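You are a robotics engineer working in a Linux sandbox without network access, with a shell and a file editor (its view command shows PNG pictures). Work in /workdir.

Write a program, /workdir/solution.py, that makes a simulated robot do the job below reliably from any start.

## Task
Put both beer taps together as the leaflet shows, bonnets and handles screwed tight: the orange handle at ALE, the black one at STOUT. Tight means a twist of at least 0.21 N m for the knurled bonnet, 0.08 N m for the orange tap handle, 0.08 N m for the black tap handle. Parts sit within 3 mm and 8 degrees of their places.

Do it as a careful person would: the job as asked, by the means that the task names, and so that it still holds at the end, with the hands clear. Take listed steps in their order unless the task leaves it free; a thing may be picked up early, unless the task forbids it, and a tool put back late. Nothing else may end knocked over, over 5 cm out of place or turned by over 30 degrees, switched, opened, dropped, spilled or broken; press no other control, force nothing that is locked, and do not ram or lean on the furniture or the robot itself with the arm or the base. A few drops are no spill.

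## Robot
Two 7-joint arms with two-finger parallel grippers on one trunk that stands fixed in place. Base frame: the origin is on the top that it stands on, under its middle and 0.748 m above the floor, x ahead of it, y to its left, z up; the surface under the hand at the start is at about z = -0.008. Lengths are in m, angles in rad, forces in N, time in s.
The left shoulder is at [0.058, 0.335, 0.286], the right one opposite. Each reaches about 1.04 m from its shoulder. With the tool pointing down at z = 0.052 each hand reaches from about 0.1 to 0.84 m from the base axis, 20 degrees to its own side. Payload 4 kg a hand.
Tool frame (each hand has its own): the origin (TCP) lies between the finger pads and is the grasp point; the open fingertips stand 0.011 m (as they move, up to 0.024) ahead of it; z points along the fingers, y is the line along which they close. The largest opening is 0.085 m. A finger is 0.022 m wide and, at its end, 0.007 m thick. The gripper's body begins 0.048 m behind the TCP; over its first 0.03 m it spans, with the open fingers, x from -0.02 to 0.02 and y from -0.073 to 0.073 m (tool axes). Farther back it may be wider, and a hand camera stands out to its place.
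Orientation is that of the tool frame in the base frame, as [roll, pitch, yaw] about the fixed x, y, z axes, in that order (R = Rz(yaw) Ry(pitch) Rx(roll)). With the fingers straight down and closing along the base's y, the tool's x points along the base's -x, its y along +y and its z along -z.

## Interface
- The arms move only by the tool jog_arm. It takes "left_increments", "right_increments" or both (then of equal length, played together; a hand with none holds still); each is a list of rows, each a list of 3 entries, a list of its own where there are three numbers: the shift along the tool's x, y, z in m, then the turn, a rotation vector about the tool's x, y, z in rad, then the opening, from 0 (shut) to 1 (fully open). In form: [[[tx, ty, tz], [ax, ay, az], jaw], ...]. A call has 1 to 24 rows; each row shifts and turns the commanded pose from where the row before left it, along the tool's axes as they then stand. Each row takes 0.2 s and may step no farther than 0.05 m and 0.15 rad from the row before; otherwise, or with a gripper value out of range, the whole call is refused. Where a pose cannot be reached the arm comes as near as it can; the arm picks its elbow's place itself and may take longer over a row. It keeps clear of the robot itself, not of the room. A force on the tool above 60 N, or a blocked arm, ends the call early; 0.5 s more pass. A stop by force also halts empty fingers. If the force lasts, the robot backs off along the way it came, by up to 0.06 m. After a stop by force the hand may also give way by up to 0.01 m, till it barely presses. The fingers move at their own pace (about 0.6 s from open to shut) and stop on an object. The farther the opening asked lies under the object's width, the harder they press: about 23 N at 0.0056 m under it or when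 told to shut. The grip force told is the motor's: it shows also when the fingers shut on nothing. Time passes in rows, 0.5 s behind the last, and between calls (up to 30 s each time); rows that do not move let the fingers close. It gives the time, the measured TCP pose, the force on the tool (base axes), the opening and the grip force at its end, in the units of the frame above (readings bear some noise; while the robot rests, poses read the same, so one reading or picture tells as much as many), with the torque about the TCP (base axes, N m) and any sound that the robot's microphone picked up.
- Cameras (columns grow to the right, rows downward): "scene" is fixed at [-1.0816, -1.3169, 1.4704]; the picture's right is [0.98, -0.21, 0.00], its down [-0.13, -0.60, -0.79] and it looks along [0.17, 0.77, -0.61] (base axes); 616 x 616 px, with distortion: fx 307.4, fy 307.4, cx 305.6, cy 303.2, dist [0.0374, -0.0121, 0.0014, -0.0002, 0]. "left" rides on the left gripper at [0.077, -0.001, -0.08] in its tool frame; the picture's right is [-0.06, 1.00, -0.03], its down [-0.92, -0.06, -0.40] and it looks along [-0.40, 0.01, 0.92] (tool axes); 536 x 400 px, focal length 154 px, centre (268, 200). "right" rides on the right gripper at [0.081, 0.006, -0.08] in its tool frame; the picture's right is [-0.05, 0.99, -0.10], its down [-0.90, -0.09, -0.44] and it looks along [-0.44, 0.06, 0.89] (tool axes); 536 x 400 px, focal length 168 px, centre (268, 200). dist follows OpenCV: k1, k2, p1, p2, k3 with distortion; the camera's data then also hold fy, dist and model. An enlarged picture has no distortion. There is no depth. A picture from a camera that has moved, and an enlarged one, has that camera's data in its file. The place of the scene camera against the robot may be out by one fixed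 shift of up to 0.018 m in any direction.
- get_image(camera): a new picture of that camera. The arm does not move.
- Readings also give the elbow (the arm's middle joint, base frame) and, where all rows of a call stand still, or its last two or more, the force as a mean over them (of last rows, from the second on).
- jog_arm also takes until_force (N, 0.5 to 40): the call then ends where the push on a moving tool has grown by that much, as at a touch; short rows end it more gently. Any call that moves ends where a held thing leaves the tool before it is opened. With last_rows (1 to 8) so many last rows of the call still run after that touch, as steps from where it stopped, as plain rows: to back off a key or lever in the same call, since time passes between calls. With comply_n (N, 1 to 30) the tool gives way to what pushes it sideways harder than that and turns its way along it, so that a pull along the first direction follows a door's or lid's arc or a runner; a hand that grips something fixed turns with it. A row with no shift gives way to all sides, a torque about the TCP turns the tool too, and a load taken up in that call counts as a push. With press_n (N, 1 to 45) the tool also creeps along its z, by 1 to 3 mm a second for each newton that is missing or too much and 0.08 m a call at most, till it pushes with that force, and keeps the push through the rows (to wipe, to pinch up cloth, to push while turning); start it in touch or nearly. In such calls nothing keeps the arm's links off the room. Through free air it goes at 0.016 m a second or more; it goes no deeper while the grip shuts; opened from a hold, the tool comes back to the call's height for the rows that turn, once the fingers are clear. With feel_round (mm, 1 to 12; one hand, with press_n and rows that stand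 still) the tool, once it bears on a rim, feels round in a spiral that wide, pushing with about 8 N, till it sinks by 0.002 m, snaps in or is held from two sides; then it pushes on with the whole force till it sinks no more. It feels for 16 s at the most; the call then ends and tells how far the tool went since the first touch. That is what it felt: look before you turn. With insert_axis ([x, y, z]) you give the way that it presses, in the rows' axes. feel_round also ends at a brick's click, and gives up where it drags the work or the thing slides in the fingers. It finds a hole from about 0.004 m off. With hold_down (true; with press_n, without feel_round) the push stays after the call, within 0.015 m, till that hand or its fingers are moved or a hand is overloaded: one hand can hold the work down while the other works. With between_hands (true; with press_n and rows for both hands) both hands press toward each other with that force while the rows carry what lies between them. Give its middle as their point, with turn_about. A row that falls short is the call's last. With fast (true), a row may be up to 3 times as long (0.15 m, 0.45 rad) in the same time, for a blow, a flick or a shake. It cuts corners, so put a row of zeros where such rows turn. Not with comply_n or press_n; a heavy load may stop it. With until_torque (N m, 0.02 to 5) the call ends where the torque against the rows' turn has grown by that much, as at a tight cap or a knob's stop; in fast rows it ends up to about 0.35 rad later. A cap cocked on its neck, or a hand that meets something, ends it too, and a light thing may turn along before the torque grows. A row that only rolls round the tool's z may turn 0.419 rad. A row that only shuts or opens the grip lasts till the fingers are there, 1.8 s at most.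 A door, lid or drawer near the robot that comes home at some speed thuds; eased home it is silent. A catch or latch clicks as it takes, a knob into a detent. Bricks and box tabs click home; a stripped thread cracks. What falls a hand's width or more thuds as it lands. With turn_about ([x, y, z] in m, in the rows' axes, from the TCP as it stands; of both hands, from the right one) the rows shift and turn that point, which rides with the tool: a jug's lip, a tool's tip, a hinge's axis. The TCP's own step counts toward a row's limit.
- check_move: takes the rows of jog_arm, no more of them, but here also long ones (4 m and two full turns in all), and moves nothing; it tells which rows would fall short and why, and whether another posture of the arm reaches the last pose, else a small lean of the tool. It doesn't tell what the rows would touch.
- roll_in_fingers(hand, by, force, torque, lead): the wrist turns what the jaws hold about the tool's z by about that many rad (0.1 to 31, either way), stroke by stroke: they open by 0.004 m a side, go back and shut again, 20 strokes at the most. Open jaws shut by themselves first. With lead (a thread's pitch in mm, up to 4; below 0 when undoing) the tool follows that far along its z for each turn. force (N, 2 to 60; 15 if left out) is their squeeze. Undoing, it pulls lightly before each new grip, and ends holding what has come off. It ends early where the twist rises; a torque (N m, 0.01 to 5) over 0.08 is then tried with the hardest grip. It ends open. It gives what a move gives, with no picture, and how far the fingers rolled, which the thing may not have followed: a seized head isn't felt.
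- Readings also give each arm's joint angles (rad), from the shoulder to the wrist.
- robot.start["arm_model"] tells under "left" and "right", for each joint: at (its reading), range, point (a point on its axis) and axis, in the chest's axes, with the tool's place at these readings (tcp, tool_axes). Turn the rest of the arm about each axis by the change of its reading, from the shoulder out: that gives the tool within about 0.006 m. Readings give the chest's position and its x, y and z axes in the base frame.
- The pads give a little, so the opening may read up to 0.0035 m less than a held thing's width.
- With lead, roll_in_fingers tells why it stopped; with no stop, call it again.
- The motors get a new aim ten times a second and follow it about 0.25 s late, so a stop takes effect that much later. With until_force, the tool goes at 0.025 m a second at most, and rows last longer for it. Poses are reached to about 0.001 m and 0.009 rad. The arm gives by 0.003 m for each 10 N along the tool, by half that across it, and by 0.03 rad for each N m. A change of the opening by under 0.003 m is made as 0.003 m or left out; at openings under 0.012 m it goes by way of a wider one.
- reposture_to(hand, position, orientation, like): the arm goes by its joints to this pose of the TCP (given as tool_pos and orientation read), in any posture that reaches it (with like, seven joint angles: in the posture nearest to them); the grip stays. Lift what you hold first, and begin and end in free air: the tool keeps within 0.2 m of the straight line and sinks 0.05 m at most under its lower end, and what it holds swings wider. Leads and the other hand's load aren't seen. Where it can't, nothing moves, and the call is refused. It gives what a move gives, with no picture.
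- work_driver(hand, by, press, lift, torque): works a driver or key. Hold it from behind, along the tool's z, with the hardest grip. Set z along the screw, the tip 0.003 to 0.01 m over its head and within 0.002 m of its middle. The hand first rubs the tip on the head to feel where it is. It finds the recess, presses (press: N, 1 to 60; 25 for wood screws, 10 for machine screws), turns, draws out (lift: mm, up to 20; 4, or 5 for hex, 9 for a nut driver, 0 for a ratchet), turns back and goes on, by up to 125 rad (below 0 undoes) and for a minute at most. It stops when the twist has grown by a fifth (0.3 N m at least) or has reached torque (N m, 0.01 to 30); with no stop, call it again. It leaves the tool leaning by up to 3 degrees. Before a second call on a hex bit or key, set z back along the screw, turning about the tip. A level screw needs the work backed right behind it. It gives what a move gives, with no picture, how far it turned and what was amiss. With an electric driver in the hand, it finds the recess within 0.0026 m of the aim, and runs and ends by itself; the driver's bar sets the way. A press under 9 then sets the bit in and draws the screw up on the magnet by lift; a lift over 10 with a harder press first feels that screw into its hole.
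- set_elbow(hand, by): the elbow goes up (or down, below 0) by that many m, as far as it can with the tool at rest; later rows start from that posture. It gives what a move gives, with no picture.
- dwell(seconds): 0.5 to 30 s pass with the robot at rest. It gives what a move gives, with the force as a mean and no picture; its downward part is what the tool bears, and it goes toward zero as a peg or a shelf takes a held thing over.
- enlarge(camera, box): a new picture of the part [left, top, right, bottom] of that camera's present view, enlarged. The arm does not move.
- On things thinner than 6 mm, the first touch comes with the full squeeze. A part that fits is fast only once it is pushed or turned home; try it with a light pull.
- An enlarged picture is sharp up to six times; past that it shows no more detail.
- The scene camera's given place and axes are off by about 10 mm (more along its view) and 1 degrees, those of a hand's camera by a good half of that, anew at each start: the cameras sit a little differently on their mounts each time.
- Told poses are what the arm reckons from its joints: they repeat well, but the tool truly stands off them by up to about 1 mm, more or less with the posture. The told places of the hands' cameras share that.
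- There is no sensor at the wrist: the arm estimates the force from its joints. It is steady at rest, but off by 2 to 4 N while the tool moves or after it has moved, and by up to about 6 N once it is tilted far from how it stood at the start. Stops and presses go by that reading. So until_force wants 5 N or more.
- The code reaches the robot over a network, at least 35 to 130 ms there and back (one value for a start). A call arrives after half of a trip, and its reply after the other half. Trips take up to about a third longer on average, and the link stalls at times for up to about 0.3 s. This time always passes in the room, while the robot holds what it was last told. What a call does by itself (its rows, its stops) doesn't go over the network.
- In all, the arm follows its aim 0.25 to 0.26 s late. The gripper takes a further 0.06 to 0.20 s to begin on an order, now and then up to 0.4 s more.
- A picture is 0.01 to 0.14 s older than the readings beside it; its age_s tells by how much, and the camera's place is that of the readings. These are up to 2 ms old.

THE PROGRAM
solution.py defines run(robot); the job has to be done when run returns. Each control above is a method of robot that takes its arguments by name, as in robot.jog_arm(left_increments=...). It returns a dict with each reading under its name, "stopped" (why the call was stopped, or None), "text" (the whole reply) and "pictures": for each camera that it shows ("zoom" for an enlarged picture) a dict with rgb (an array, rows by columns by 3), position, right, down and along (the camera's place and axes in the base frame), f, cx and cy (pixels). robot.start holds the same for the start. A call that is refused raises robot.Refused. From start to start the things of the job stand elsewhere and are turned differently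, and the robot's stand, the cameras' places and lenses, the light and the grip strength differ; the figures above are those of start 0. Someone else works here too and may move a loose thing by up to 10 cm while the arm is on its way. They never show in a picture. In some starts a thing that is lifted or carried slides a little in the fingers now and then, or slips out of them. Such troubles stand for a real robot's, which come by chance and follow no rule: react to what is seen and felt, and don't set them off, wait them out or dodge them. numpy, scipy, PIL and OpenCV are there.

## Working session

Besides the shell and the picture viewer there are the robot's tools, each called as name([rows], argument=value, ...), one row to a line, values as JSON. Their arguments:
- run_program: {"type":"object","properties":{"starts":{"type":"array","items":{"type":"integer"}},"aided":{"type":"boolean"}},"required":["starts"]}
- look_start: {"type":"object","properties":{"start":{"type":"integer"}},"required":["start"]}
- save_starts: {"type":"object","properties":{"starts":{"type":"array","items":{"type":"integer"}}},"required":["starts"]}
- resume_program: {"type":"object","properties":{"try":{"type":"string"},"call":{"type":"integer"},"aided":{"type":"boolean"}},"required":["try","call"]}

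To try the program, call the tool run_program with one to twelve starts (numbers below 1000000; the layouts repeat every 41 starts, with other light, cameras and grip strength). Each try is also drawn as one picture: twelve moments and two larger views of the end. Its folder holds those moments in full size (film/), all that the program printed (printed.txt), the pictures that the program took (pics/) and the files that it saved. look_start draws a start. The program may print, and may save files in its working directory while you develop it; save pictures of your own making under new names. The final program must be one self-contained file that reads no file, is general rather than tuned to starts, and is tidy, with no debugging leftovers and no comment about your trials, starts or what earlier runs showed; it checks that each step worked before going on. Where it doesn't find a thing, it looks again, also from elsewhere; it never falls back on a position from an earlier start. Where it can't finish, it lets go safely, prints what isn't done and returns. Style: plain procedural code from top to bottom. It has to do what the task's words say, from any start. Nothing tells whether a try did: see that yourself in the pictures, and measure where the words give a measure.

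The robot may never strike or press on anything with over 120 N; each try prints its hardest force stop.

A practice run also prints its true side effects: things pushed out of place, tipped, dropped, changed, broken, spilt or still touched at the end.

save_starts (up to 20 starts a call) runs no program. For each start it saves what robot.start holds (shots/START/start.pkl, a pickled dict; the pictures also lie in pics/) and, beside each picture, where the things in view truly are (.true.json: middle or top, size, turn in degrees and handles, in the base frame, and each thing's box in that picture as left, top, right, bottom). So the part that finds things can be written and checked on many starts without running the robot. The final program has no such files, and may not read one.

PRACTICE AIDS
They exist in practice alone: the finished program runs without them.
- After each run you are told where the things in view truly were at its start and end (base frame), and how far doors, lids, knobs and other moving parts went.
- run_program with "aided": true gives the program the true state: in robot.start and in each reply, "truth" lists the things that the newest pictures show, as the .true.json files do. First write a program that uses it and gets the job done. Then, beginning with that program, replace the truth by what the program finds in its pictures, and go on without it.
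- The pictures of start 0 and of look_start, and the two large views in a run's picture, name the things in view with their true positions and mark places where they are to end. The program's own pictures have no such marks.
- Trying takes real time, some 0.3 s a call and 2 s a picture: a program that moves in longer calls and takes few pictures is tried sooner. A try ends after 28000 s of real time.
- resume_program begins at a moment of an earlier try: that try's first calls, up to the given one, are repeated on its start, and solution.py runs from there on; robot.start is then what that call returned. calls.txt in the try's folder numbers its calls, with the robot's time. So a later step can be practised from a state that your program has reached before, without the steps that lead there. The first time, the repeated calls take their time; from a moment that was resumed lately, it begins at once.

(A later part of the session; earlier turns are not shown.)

run_program(starts=[438,441,443,444,445,446,447,448,449,450,451,453])

```text
start 438: the program ran to its end; ended at 1344 s after 636 calls; force stops 0; side effects: none; picture: runs/063_start438/film.png
truly, at the start (base frame, m): tap lever middle [0.37, 0.343, 0.039], turned 87.0 degrees; bearing washer middle [0.307, 0.357, 0.03], turned -80.0 degrees; brass collar middle [0.199, 0.091, 0.005], turned -28.0 degrees; tap lever middle [0.35, -0.104, 0.039], turned -89.0 degrees; bearing washer middle [0.287, -0.096, 0.03], turned 99.0 degrees; brass collar middle [0.379, -0.107, 0.024], turned 42.0 degrees; knurled bonnet middle [0.231, 0.339, 0.009], turned 163.0 degrees; orange tap handle middle [0.244, -0.303, 0.012], turned 65.0 degrees; knurled bonnet middle [0.175, -0.164, 0.009],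 turned -130.0 degrees; black tap handle middle [0.381, 0.279, 0.031], turned 103.0 degrees; drying board middle [0.336, 0.297, 0.016], turned -93.0 degrees; tap leaflet middle [0.601, -0.069, 0.125], turned -109.0 degrees; drying board middle [0.321, -0.153, 0.016], turned -88.0 degrees
truly, at the end (base frame, m): brass collar middle [0.301, 0.004, 0.109], turned -34.0 degrees; tap lever middle [0.311, 0.126, 0.099], turned -99.0 degrees; bearing washer middle [0.311, 0.125, 0.097], turned 138.0 degrees; brass collar middle [0.311, 0.125, 0.109], turned 51.0 degrees; knurled bonnet middle [0.301, 0.004, 0.095], turned 116.0 degrees; orange tap handle middle [0.311, 0.126, 0.17], turned -120.0 degrees; knurled bonnet middle [0.311, 0.126, 0.095], turned -104.0 degrees; black tap handle middle [0.301, 0.004, 0.17], turned -148.0 degrees; drying board middle [0.321, -0.153, 0.016], turned -88.0 degrees; tap leaflet middle [0.601, -0.069, 0.125], turned -109.0 degrees
ALE is put together.
  The bonnet is tight: it bore 0.28 N m.
  The orange handle is tight: it bore 0.18 N m.
STOUT is put together.
  The bonnet is tight: it bore 0.28 N m.
  The black handle is tight: it bore 0.24 N m.

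start 441: the program ran to its end; ended at 1243 s after 602 calls; force stops 0; side effects: none; picture: runs/063_start441/film.png
truly, at the start (base frame, m): tap lever middle [0.35, 0.292, 0.036], turned -89.0 degrees; bearing washer middle [0.291, 0.302, 0.028], turned -88.0 degrees; brass collar middle [0.408, 0.319, 0.005], turned -23.0 degrees; tap lever middle [0.423, -0.157, 0.036], turned 101.0 degrees; bearing washer middle [0.363, -0.159, 0.028], turned -84.0 degrees; brass collar middle [0.418, -0.352, 0.005], turned -40.0 degrees; knurled bonnet middle [0.167, 0.242, 0.008], turned -140.0 degrees; orange tap handle middle [0.384, -0.377, 0.012], turned 30.0 degrees; knurled bonnet middle [0.352, -0.202, 0.026], turned -63.0 degrees; black tap handle middle [0.361, 0.13, 0.02], turned -140.0 degrees; tap leaflet middle [0.629, -0.066, 0.143], turned -79.0 degrees; drying board middle [0.402, -0.206, 0.015], turned -79.0 degrees; drying board middle [0.321, 0.248, 0.015], turned -90.0 degrees
truly, at the end (base frame, m): brass collar middle [0.313, -0.04, 0.102], turned -78.0 degrees; bearing washer middle [0.3, 0.073, 0.091], turned -59.0 degrees; brass collar middle [0.3, 0.073, 0.102], turned 46.0 degrees; knurled bonnet middle [0.313, -0.04, 0.088], turned -13.0 degrees; orange tap handle middle [0.3, 0.073, 0.159], turned 119.0 degrees; knurled bonnet middle [0.299, 0.073, 0.088], turned 149.0 degrees; black tap handle middle [0.313, -0.04, 0.159], turned -102.0 degrees; drying board middle [0.402, -0.206, 0.015], turned -79.0 degrees; tap leaflet middle [0.629, -0.066, 0.143], turned -79.0 degrees
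ALE is put together.
  The bonnet is tight: it bore 0.34 N m.
  The orange handle is tight: it bore 0.13 N m.
STOUT is put together.
  The bonnet is tight: it bore 0.36 N m.
  The black handle is tight: it bore 0.16 N m.

start 443: the program ran to its end; ended at 1253 s after 610 calls; force stops 0; side effects: none; picture: runs/063_start443/film.png
truly, at the start (base frame, m): tap lever middle [0.2, -0.23, 0.029], turned -135.0 degrees; bearing washer middle [0.233, -0.276, 0.021], turned -153.0 degrees; brass collar middle [0.275, 0.313, 0.016], turned -142.0 degrees; tap lever middle [0.181, 0.224, 0.029], turned -101.0 degrees; bearing washer middle [0.233, 0.201, 0.021], turned -98.0 degrees; brass collar middle [0.41, -0.228, -0.001], turned 179.0 degrees; knurled bonnet middle [0.142, 0.287, 0.002], turned -118.0 degrees; orange tap handle middle [0.442, -0.282, 0.005], turned -4.0 degrees; knurled bonnet middle [0.223, 0.273, 0.019], turned 156.0 degrees; black tap handle middle [0.246, 0.156, 0.005], turned 110.0 degrees; tap leaflet middle [0.54, 0.097, 0.133], turned -77.0 degrees; drying board middle [0.219, 0.257, 0.008], turned 75.0 degrees
truly, at the end (base frame, m): tap lever middle [0.3, -0.043, 0.081], turned -92.0 degrees; bearing washer middle [0.301, -0.043, 0.08], turned -114.0 degrees; brass collar middle [0.3, -0.043, 0.09], turned -176.0 degrees; brass collar middle [0.298, 0.064, 0.09], turned -168.0 degrees; knurled bonnet middle [0.3, -0.043, 0.078], turned 153.0 degrees; orange tap handle middle [0.298, 0.064, 0.145], turned 139.0 degrees; knurled bonnet middle [0.298, 0.064, 0.078], turned -17.0 degrees; black tap handle middle [0.3, -0.043, 0.145], turned 147.0 degrees; drying board middle [0.249, -0.221, 0.008],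 turned 45.0 degrees
ALE is put together.
  The bonnet is tight: it bore 0.26 N m.
  The orange handle is tight: it bore 0.13 N m.
STOUT is put together.
  The bonnet is tight: it bore 0.26 N m.
  The black handle is tight: it bore 0.15 N m.

start 444: the program ran to its end; ended at 1242 s after 649 calls; force stops 0; side effects: none; picture: runs/063_start444/film.png
truly, at the start (base frame, m): bearing washer middle [0.228, -0.283, 0.023], turned 80.0 degrees; brass collar middle [0.372, -0.076, 0.0], turned 40.0 degrees; tap lever middle [0.363, 0.29, 0.032], turned 63.0 degrees; bearing washer middle [0.314, 0.327, 0.023], turned -132.0 degrees; brass collar middle [0.187, -0.347, 0.0], turned -133.0 degrees; knurled bonnet middle [0.178, 0.228, 0.003], turned 37.0 degrees; orange tap handle middle [0.428, 0.202, 0.007], turned 175.0 degrees; knurled bonnet middle [0.123, -0.148, 0.003], turned 30.0 degrees; black tap handle middle [0.291, 0.1, 0.011], turned -2.0 degrees; tap leaflet middle [0.542, -0.107, 0.123], turned -94.0 degrees; drying board middle [0.316, 0.264, 0.01], turned -117.0 degrees; drying board middle [0.205, -0.225, 0.01], turned 84.0 degrees
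truly, at the end (base frame, m): tap lever middle [0.27, -0.059, 0.088], turned -95.0 degrees; bearing washer middle [0.27, -0.059, 0.087], turned 105.0 degrees; brass collar middle [0.271, -0.059, 0.098], turned -113.0 degrees; knurled bonnet middle [0.27, -0.059, 0.085], turned -53.0 degrees; orange tap handle middle [0.271, 0.056, 0.156], turned 8.0 degrees; knurled bonnet middle [0.272, 0.056, 0.085], turned -39.0 degrees; black tap handle middle [0.27, -0.059, 0.156], turned 50.0 degrees; drying board middle [0.315, 0.265, 0.01], turned -117.0 degrees
ALE is put together.
  The bonnet is tight: it bore 0.28 N m.
  The orange handle is tight: it bore 0.16 N m.
STOUT is put together.
  The bonnet is tight: it bore 0.31 N m.
  The black handle is tight: it bore 0.15 N m.

start 445: the program ran to its end; ended at 1496 s after 683 calls; force stops 0; side effects: none; picture: runs/063_start445/film.png
truly, at the start (base frame, m): tap lever middle [0.297, 0.357, 0.038], turned 94.0 degrees; bearing washer middle [0.235, 0.363, 0.029], turned 95.0 degrees; brass collar middle [0.336, -0.035, 0.005], turned 54.0 degrees; tap lever middle [0.257, -0.115, 0.038], turned 86.0 degrees; bearing washer middle [0.196, -0.101, 0.029], turned -91.0 degrees; brass collar middle [0.31, -0.171, 0.005], turned 173.0 degrees; knurled bonnet middle [0.156, 0.195, 0.009], turned 149.0 degrees; orange tap handle middle [0.262, -0.335, 0.012], turned -89.0 degrees; knurled bonnet middle [0.206, -0.211, 0.027], turned 50.0 degrees; black tap handle middle [0.252, 0.207, 0.012], turned 85.0 degrees; tap leaflet middle [0.488, 0.039, 0.128], turned -95.0 degrees; drying board middle [0.27, 0.309, 0.015], turned -86.0 degrees; drying board middle [0.223, -0.159, 0.015], turned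 -94.0 degrees
truly, at the end (base frame, m): brass collar middle [0.239, -0.011, 0.106], turned -2.0 degrees; tap lever middle [0.242, 0.108, 0.096], turned 85.0 degrees; bearing washer middle [0.242, 0.107, 0.095], turned -49.0 degrees; brass collar middle [0.242, 0.108, 0.106], turned -169.0 degrees; knurled bonnet middle [0.239, -0.011, 0.092], turned -100.0 degrees; orange tap handle middle [0.242, 0.108, 0.166], turned 31.0 degrees; knurled bonnet middle [0.242, 0.108, 0.092], turned 117.0 degrees; black tap handle middle [0.239, -0.011, 0.166], turned -13.0 degrees; tap leaflet middle [0.488, 0.039, 0.128], turned -95.0 degrees; drying board middle [0.27, 0.309, 0.015], turned -86.0 degrees
ALE is put together.
  The bonnet is tight: it bore 0.31 N m.
  The orange handle is tight: it bore 0.16 N m.
STOUT is put together.
  The bonnet is tight: it bore 0.26 N m.
  The black handle is tight: it bore 0.18 N m.

start 446: the program ran to its end; ended at 1289 s after 649 calls; force stops 0; side effects: none; picture: runs/063_start446/film.png
truly, at the start (base frame, m): tap lever middle [0.232, -0.386, 0.025], turned -94.0 degrees; bearing washer middle [0.287, -0.399, 0.017], turned -103.0 degrees; brass collar middle [0.419, -0.119, -0.004], turned -164.0 degrees; tap lever middle [0.367, 0.124, 0.025], turned -78.0 degrees; bearing washer middle [0.423, 0.126, 0.017], turned -72.0 degrees; brass collar middle [0.367, -0.257, -0.004], turned 54.0 degrees; knurled bonnet middle [0.19, 0.264, -0.001], turned 141.0 degrees; orange tap handle middle [0.202, -0.349, 0.017], turned 109.0 degrees; knurled bonnet middle [0.155, -0.248, -0.001], turned -17.0 degrees; black tap handle middle [0.306, -0.257, 0.013], turned 54.0 degrees; tap leaflet middle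 [0.605, -0.053, 0.119], turned -106.0 degrees; drying board middle [0.263, -0.347, 0.005], turned 86.0 degrees; drying board middle [0.386, 0.17, 0.005], turned 102.0 degrees
truly, at the end (base frame, m): brass collar middle [0.302, 0.029, 0.087], turned -134.0 degrees; brass collar middle [0.296, -0.078, 0.087], turned 90.0 degrees; knurled bonnet middle [0.302, 0.029, 0.074], turned 62.0 degrees; orange tap handle middle [0.303, 0.029, 0.141], turned -42.0 degrees; knurled bonnet middle [0.296, -0.078, 0.074], turned -89.0 degrees; black tap handle middle [0.296, -0.078, 0.141], turned 62.0 degrees; drying board middle [0.386, 0.17, 0.005], turned 102.0 degrees
ALE is put together.
  The bonnet is tight: it bore 0.27 N m.
  The orange handle is tight: it bore 0.12 N m.
STOUT is put together.
  The bonnet is tight: it bore 0.26 N m.
  The black handle is tight: it bore 0.14 N m.

start 447: the program ran to its end; ended at 1349 s after 652 calls; force stops 0; side effects: none; picture: runs/063_start447/film.png
truly, at the start (base frame, m): tap lever middle [0.174, -0.388, 0.03], turned -94.0 degrees; bearing washer middle [0.236, -0.402, 0.021], turned 95.0 degrees; brass collar middle [0.182, -0.269, 0.015], turned -148.0 degrees; tap lever middle [0.282, 0.133, 0.03], turned 116.0 degrees; bearing washer middle [0.341, 0.156, 0.021], turned -78.0 degrees; brass collar middle [0.345, -0.356, -0.004], turned 32.0 degrees; knurled bonnet middle [0.134, 0.21, 0.0], turned 21.0 degrees; orange tap handle middle [0.373, -0.271, 0.003], turned -112.0 degrees; knurled bonnet middle [0.226, -0.184, 0.003], turned -56.0 degrees; black tap handle middle [0.202, -0.328, 0.022], turned 41.0 degrees; tap leaflet middle [0.506, 0.047, 0.123], turned -89.0 degrees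; drying board middle [0.208, -0.343, 0.007], turned 86.0 degrees; drying board middle [0.285, 0.189, 0.007], turned 120.0 degrees
truly, at the end (base frame, m): tap lever middle [0.249, -0.118, 0.089], turned -90.0 degrees; bearing washer middle [0.249, -0.118, 0.088], turned 153.0 degrees; brass collar middle [0.249, -0.118, 0.099], turned -137.0 degrees; brass collar middle [0.242, 0.003, 0.099], turned 106.0 degrees; knurled bonnet middle [0.242, 0.003, 0.085], turned 127.0 degrees; orange tap handle middle [0.242, 0.003, 0.161], turned 147.0 degrees; knurled bonnet middle [0.249, -0.118, 0.085], turned 50.0 degrees; black tap handle middle [0.249, -0.118, 0.161], turned 35.0 degrees; drying board middle [0.209, -0.342, 0.007], turned 87.0 degrees; tap leaflet middle [0.506, 0.047, 0.123], turned -89.0 degrees
ALE is put together.
  The bonnet is tight: it bore 0.35 N m.
  The orange handle is tight: it bore 0.24 N m.
STOUT is put together.
  The bonnet is tight: it bore 0.26 N m.
  The black handle is tight: it bore 0.26 N m.

start 448: the program ran to its end; ended at 1141 s after 590 calls; force stops 0; side effects: none; picture: runs/063_start448/film.png
truly, at the start (base frame, m): tap lever middle [0.361, 0.272, 0.035], turned 72.0 degrees; bearing washer middle [0.308, 0.3, 0.026], turned -116.0 degrees; brass collar middle [0.423, 0.102, 0.003], turned 94.0 degrees; tap lever middle [0.263, -0.284, 0.035], turned 107.0 degrees; bearing washer middle [0.204, -0.295, 0.026], turned -88.0 degrees; brass collar middle [0.232, -0.332, 0.021], turned -106.0 degrees; knurled bonnet middle [0.22, 0.236, 0.007], turned -168.0 degrees; orange tap handle middle [0.344, -0.31, 0.018], turned -57.0 degrees; knurled bonnet middle [0.306, -0.152, 0.007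], turned 98.0 degrees; black tap handle middle [0.311, 0.123, 0.01], turned 80.0 degrees; drying board middle [0.319, 0.239, 0.013], turned -108.0 degrees; tap leaflet middle [0.636, 0.052, 0.134], turned -95.0 degrees; drying board middle [0.251, -0.335, 0.013], turned -70.0 degrees
truly, at the end (base frame, m): brass collar middle [0.306, 0.045, 0.1], turned 82.0 degrees; tap lever middle [0.301, -0.069, 0.091], turned 84.0 degrees; bearing washer middle [0.306, 0.045, 0.089], turned -52.0 degrees; brass collar middle [0.301, -0.069, 0.1], turned -90.0 degrees; knurled bonnet middle [0.301, -0.069, 0.087], turned -16.0 degrees; orange tap handle middle [0.306, 0.045, 0.158], turned -156.0 degrees; knurled bonnet middle [0.306, 0.045, 0.087], turned -150.0 degrees; black tap handle middle [0.301, -0.069, 0.158], turned 86.0 degrees; drying board middle [0.251, -0.335, 0.013], turned -70.0 degrees
ALE is put together.
  The bonnet is tight: it bore 0.35 N m.
  The orange handle is tight: it bore 0.29 N m.
STOUT is put together.
  The bonnet is tight: it bore 0.30 N m.
  The black handle is tight: it bore 0.47 N m.

start 449: the program ran to its end; ended at 1101 s after 562 calls; force stops 0; side effects: none; picture: runs/063_start449/film.png
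truly, at the start (base frame, m): tap lever middle [0.24, 0.03, 0.029], turned -171.0 degrees; bearing washer middle [0.239, -0.029, 0.02], turned 24.0 degrees; brass collar middle [0.647, -0.064, -0.003], turned 129.0 degrees; tap lever middle [0.74, 0.094, 0.029], turned -148.0 degrees; bearing washer middle [0.763, 0.04, 0.02], turned -163.0 degrees; brass collar middle [0.166, 0.131, -0.003], turned 106.0 degrees; knurled bonnet middle [0.277, 0.021, 0.018], turned -141.0 degrees; orange tap handle middle [0.129, -0.06, 0.004], turned -127.0 degrees; knurled bonnet middle [0.289, 0.085, 0.001], turned 48.0 degrees; black tap handle middle [0.701, -0.095, 0.004], turned -63.0 degrees; tap leaflet middle [0.462, -0.282, 0.128], turned -178.0 degrees; drying board middle [0.288, 0.008, 0.007], turned 9.0 degrees
truly, at the end (base frame, m): bearing washer middle [0.56, 0.034, 0.082], turned 65.0 degrees; brass collar middle [0.447, 0.028, 0.093], turned 152.0 degrees; tap lever middle [0.447, 0.028, 0.084], turned 179.0 degrees; bearing washer middle [0.448, 0.028, 0.082], turned 177.0 degrees; brass collar middle [0.559, 0.034, 0.093], turned 60.0 degrees; knurled bonnet middle [0.56, 0.034, 0.08], turned 43.0 degrees; orange tap handle middle [0.56, 0.034, 0.15], turned 40.0 degrees; knurled bonnet middle [0.447, 0.028, 0.08], turned -119.0 degrees; black tap handle middle [0.447, 0.028, 0.15], turned 175.0 degrees; drying board middle [0.288, 0.008, 0.007], turned 9.0 degrees
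ALE is put together.
  The bonnet is tight: it bore 0.26 N m.
  The orange handle is tight: it bore 0.15 N m.
STOUT is put together.
  The bonnet is tight: it bore 0.27 N m.
  The black handle is tight: it bore 0.16 N m.

start 450: the program ran to its end; ended at 1539 s after 775 calls; force stops 0; side effects: none; picture: runs/063_start450/film.png
truly, at the start (base frame, m): tap lever middle [0.281, 0.312, 0.028], turned -87.0 degrees; bearing washer middle [0.219, 0.317, 0.02], turned -99.0 degrees; brass collar middle [0.454, 0.117, -0.005], turned 117.0 degrees; tap lever middle [0.348, -0.226, 0.028], turned 89.0 degrees; bearing washer middle [0.286, -0.214, 0.02], turned 103.0 degrees; brass collar middle [0.433, -0.276, -0.005], turned 55.0 degrees; knurled bonnet middle [0.242, 0.224, 0.018], turned -106.0 degrees; orange tap handle middle [0.326, -0.307, 0.063], turned 38.0 degrees; knurled bonnet middle [0.25, -0.148, -0.001], turned 51.0 degrees; black tap handle middle [0.354, 0.172, 0.003], turned 84.0 degrees; tap leaflet middle [0.633, 0.057, 0.131], turned -80.0 degrees; drying board middle [0.315, -0.271, 0.006], turned -91.0 degrees; drying board middle [0.254, 0.263, 0.006], turned -85.0 degrees
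truly, at the end (base frame, m): brass collar middle [0.333, 0.043, 0.097], turned 111.0 degrees; tap lever middle [0.334, 0.042, 0.087], turned 86.0 degrees; bearing washer middle [0.334, 0.043, 0.086], turned 121.0 degrees; brass collar middle [0.332, -0.077, 0.097], turned 87.0 degrees; knurled bonnet middle [0.334, 0.042, 0.083], turned 103.0 degrees; orange tap handle middle [0.334, 0.043, 0.157], turned -39.0 degrees; knurled bonnet middle [0.332, -0.077, 0.083], turned 164.0 degrees; black tap handle middle [0.332, -0.077, 0.157], turned 10.0 degrees; drying board middle [0.316, -0.272, 0.006], turned -91.0 degrees
The bonnet has slipped out of the left hand.
ALE is put together.
  The bonnet is tight: it bore 0.23 N m.
  The orange handle is tight: it bore 0.22 N m.
STOUT is put together.
  The bonnet is tight: it bore 0.26 N m.
  The black handle is tight: it bore 0.19 N m.

start 451: the program ran to its end; ended at 1265 s after 650 calls; force stops 0; side effects: none; picture: runs/063_start451/film.png
truly, at the start (base frame, m): tap lever middle [0.409, 0.261, 0.029], turned 68.0 degrees; bearing washer middle [0.357, 0.292, 0.02], turned -117.0 degrees; brass collar middle [0.294, 0.327, -0.003], turned 1.0 degrees; tap lever middle [0.374, -0.293, 0.029], turned 78.0 degrees; bearing washer middle [0.317, -0.271, 0.02], turned -116.0 degrees; brass collar middle [0.344, -0.057, -0.003], turned -145.0 degrees; knurled bonnet middle [0.185, 0.22, 0.0], turned -23.0 degrees; orange tap handle middle [0.503, -0.368, 0.004], turned -4.0 degrees; black tap handle middle [0.444, 0.143, 0.004], turned -170.0 degrees; tap leaflet middle [0.571, -0.06, 0.126], turned -97.0 degrees; drying board middle [0.335, -0.331, 0.007], turned -102.0 degrees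; drying board middle [0.364, 0.23, 0.007], turned -112.0 degrees
truly, at the end (base frame, m): tap lever middle [0.263, 0.001, 0.085], turned 82.0 degrees; bearing washer middle [0.254, -0.114, 0.084], turned -85.0 degrees; brass collar middle [0.254, -0.114, 0.095], turned -137.0 degrees; knurled bonnet middle [0.263, 0.001, 0.081], turned -176.0 degrees; orange tap handle middle [0.263, 0.0, 0.153], turned 71.0 degrees; knurled bonnet middle [0.254, -0.115, 0.081], turned 149.0 degrees; black tap handle middle [0.254, -0.115, 0.153], turned 49.0 degrees; drying board middle [0.335, -0.331, 0.007], turned -102.0 degrees; tap leaflet middle [0.571, -0.06, 0.126], turned -97.0 degrees
ALE is put together.
  The bonnet is tight: it bore 0.30 N m.
  The orange handle is tight: it bore 0.21 N m.
STOUT is put together.
  The bonnet is tight: it bore 0.32 N m.
  The black handle is tight: it bore 0.15 N m.

start 453: the program ran to its end; ended at 1128 s after 561 calls; force stops 0; side effects: none; picture: runs/063_start453/film.png
truly, at the start (base frame, m): tap lever middle [0.267, 0.329, 0.034], turned 99.0 degrees; bearing washer middle [0.205, 0.33, 0.025], turned -92.0 degrees; brass collar middle [0.338, 0.19, 0.002], turned -140.0 degrees; tap lever middle [0.405, -0.241, 0.034], turned 69.0 degrees; bearing washer middle [0.351, -0.21, 0.025], turned 66.0 degrees; brass collar middle [0.167, -0.195, 0.002], turned 90.0 degrees; knurled bonnet middle [0.232, 0.242, 0.023], turned 35.0 degrees; orange tap handle middle [0.328, -0.377, 0.018], turned -62.0 degrees; knurled bonnet middle [0.175, -0.278, 0.005], turned -141.0 degrees; black tap handle middle [0.416, 0.15, 0.009], turned 126.0 degrees; tap leaflet middle [0.606, -0.128, 0.136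], turned -101.0 degrees; drying board middle [0.36, -0.273, 0.012], turned -110.0 degrees; drying board middle [0.243, 0.279, 0.012], turned -81.0 degrees
truly, at the end (base frame, m): brass collar middle [0.289, -0.081, 0.102], turned -180.0 degrees; tap lever middle [0.299, 0.037, 0.092], turned 81.0 degrees; bearing washer middle [0.299, 0.037, 0.09], turned 104.0 degrees; brass collar middle [0.3, 0.036, 0.102], turned 117.0 degrees; knurled bonnet middle [0.299, 0.037, 0.088], turned 137.0 degrees; orange tap handle middle [0.299, 0.037, 0.161], turned -64.0 degrees; knurled bonnet middle [0.289, -0.081, 0.088], turned 14.0 degrees; black tap handle middle [0.289, -0.081, 0.161], turned -136.0 degrees; drying board middle [0.36, -0.273, 0.012], turned -110.0 degrees; tap leaflet middle [0.606, -0.128, 0.136], turned -101.0 degrees
ALE is put together.
  The bonnet is tight: it bore 0.28 N m.
  The orange handle is tight: it bore 0.21 N m.
STOUT is put together.
  The bonnet is tight: it bore 0.33 N m.
  The black handle is tight: it bore 0.20 N m.
```

```bash
cd /workdir; cat src/*.py | cmp - solution.py && echo same; ls runs/063_start438/film | tr '\n' ' '; grep -ciE "leant|blocked|crack|refus|thud" runs/063_*/calls.txt; sed -n 200,203p runs/063_start438/calls.txt | cut -c1-200
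cat > /tmp/m.py <<'E'
import cv2,glob,json,os,numpy as np
O={438:(.311,.126,.301,.004),441:(.3,.073,.313,-.04),443:(.298,.064,.3,-.043),444:(.271,.056,.27,-.059),445:(.242,.108,.239,-.011),446:(.303,.029,.296,-.078),447:(.242,.003,.249,-.118),448:(.306,.045,.301,-.069),449:(.56,.034,.447,.028),450:(.334,.043,.332,-.077),451:(.263,0,.254,-.115),453:(.299,.037,.289,-.081)}
print(cv2.imread('runs/063_start450/film.png').shape)
E
python3 /tmp/m.py
```

```text
same
00_0s.png 01_38s.png 02_76s.png 03_99s.png 04_174s.png 05_250s.png 06_351s.png 07_535s.png 08_782s.png 09_917s.png 10_1120s.png 11_1344s.png runs/063_start438/calls.txt:0
runs/063_start441/calls.txt:0
runs/063_start443/calls.txt:0
runs/063_start444/calls.txt:0
runs/063_start445/calls.txt:0
runs/063_start446/calls.txt:0
runs/063_start447/calls.txt:0
runs/063_start448/calls.txt:0
runs/063_start449/calls.txt:0
runs/063_start450/calls.txt:0
runs/063_start451/calls.txt:0
runs/063_start453/calls.txt:0
200 306.6 s jog_arm
201 306.7 s enlarge
202 307.8 s check_move
203 310.1 s jog_arm
(1000, 1280, 3)
```

View /workdir/runs/063_start450/film.png

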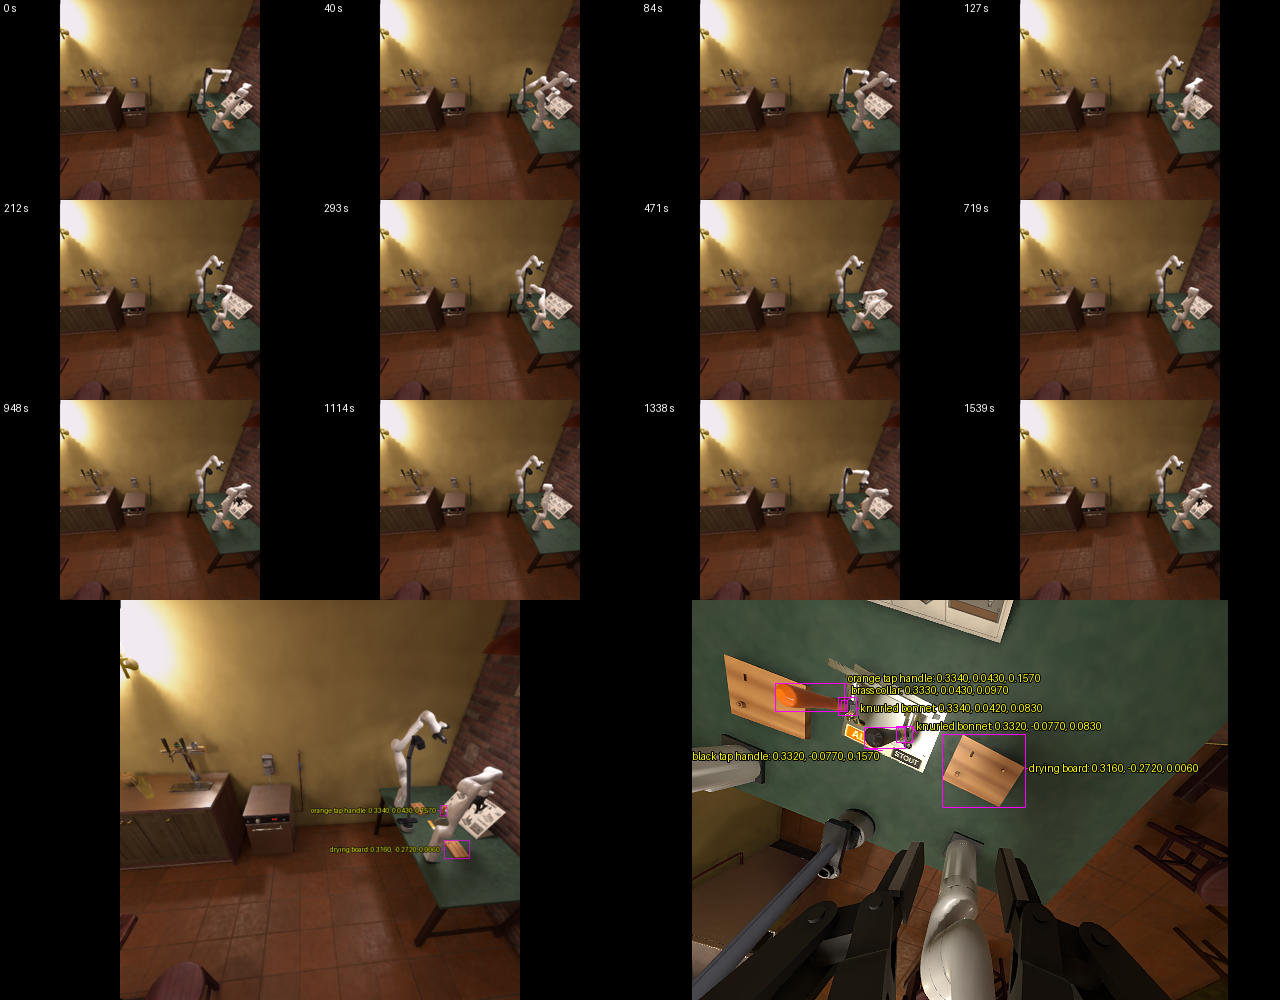

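```bash
cd /workdir && cat > /tmp/m.py <<'E'
import cv2,glob,numpy as np
ims=[]
for d in sorted(glob.glob('runs/063_*')):
    im=cv2.imread(d+'/film.png')[600:,692:1228].copy(); cv2.putText(im,d[-3:],(5,390),0,0.8,(255,255,255),2); ims.append(im)
cv2.imwrite('v.png',np.vstack([np.hstack(ims[i:i+3]) for i in range(0,12,3)]))
E
python3 /tmp/m.py
```

```text
(no output)
```

View /workdir/v.png

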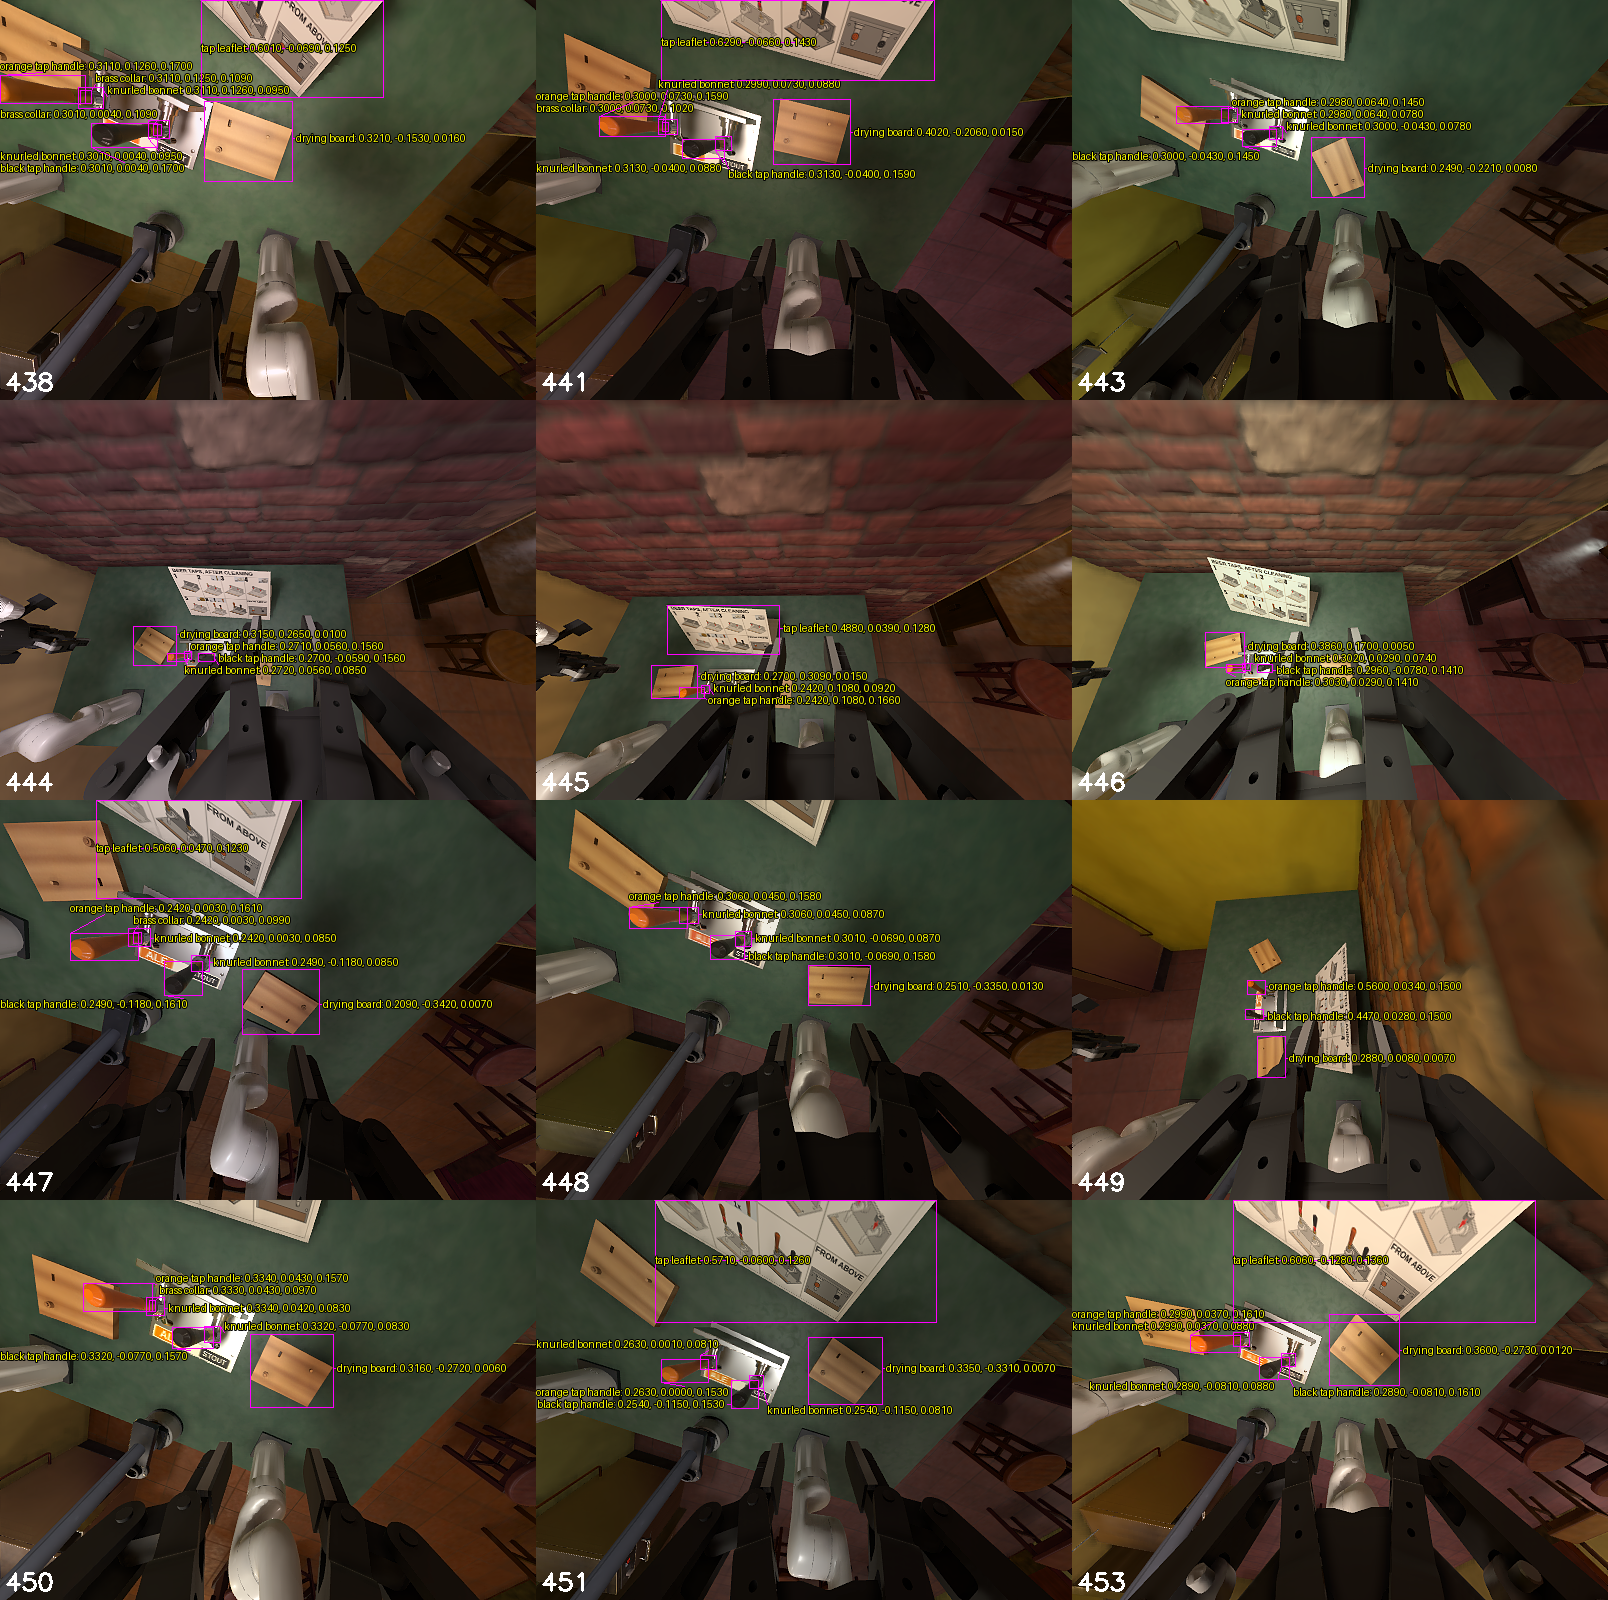

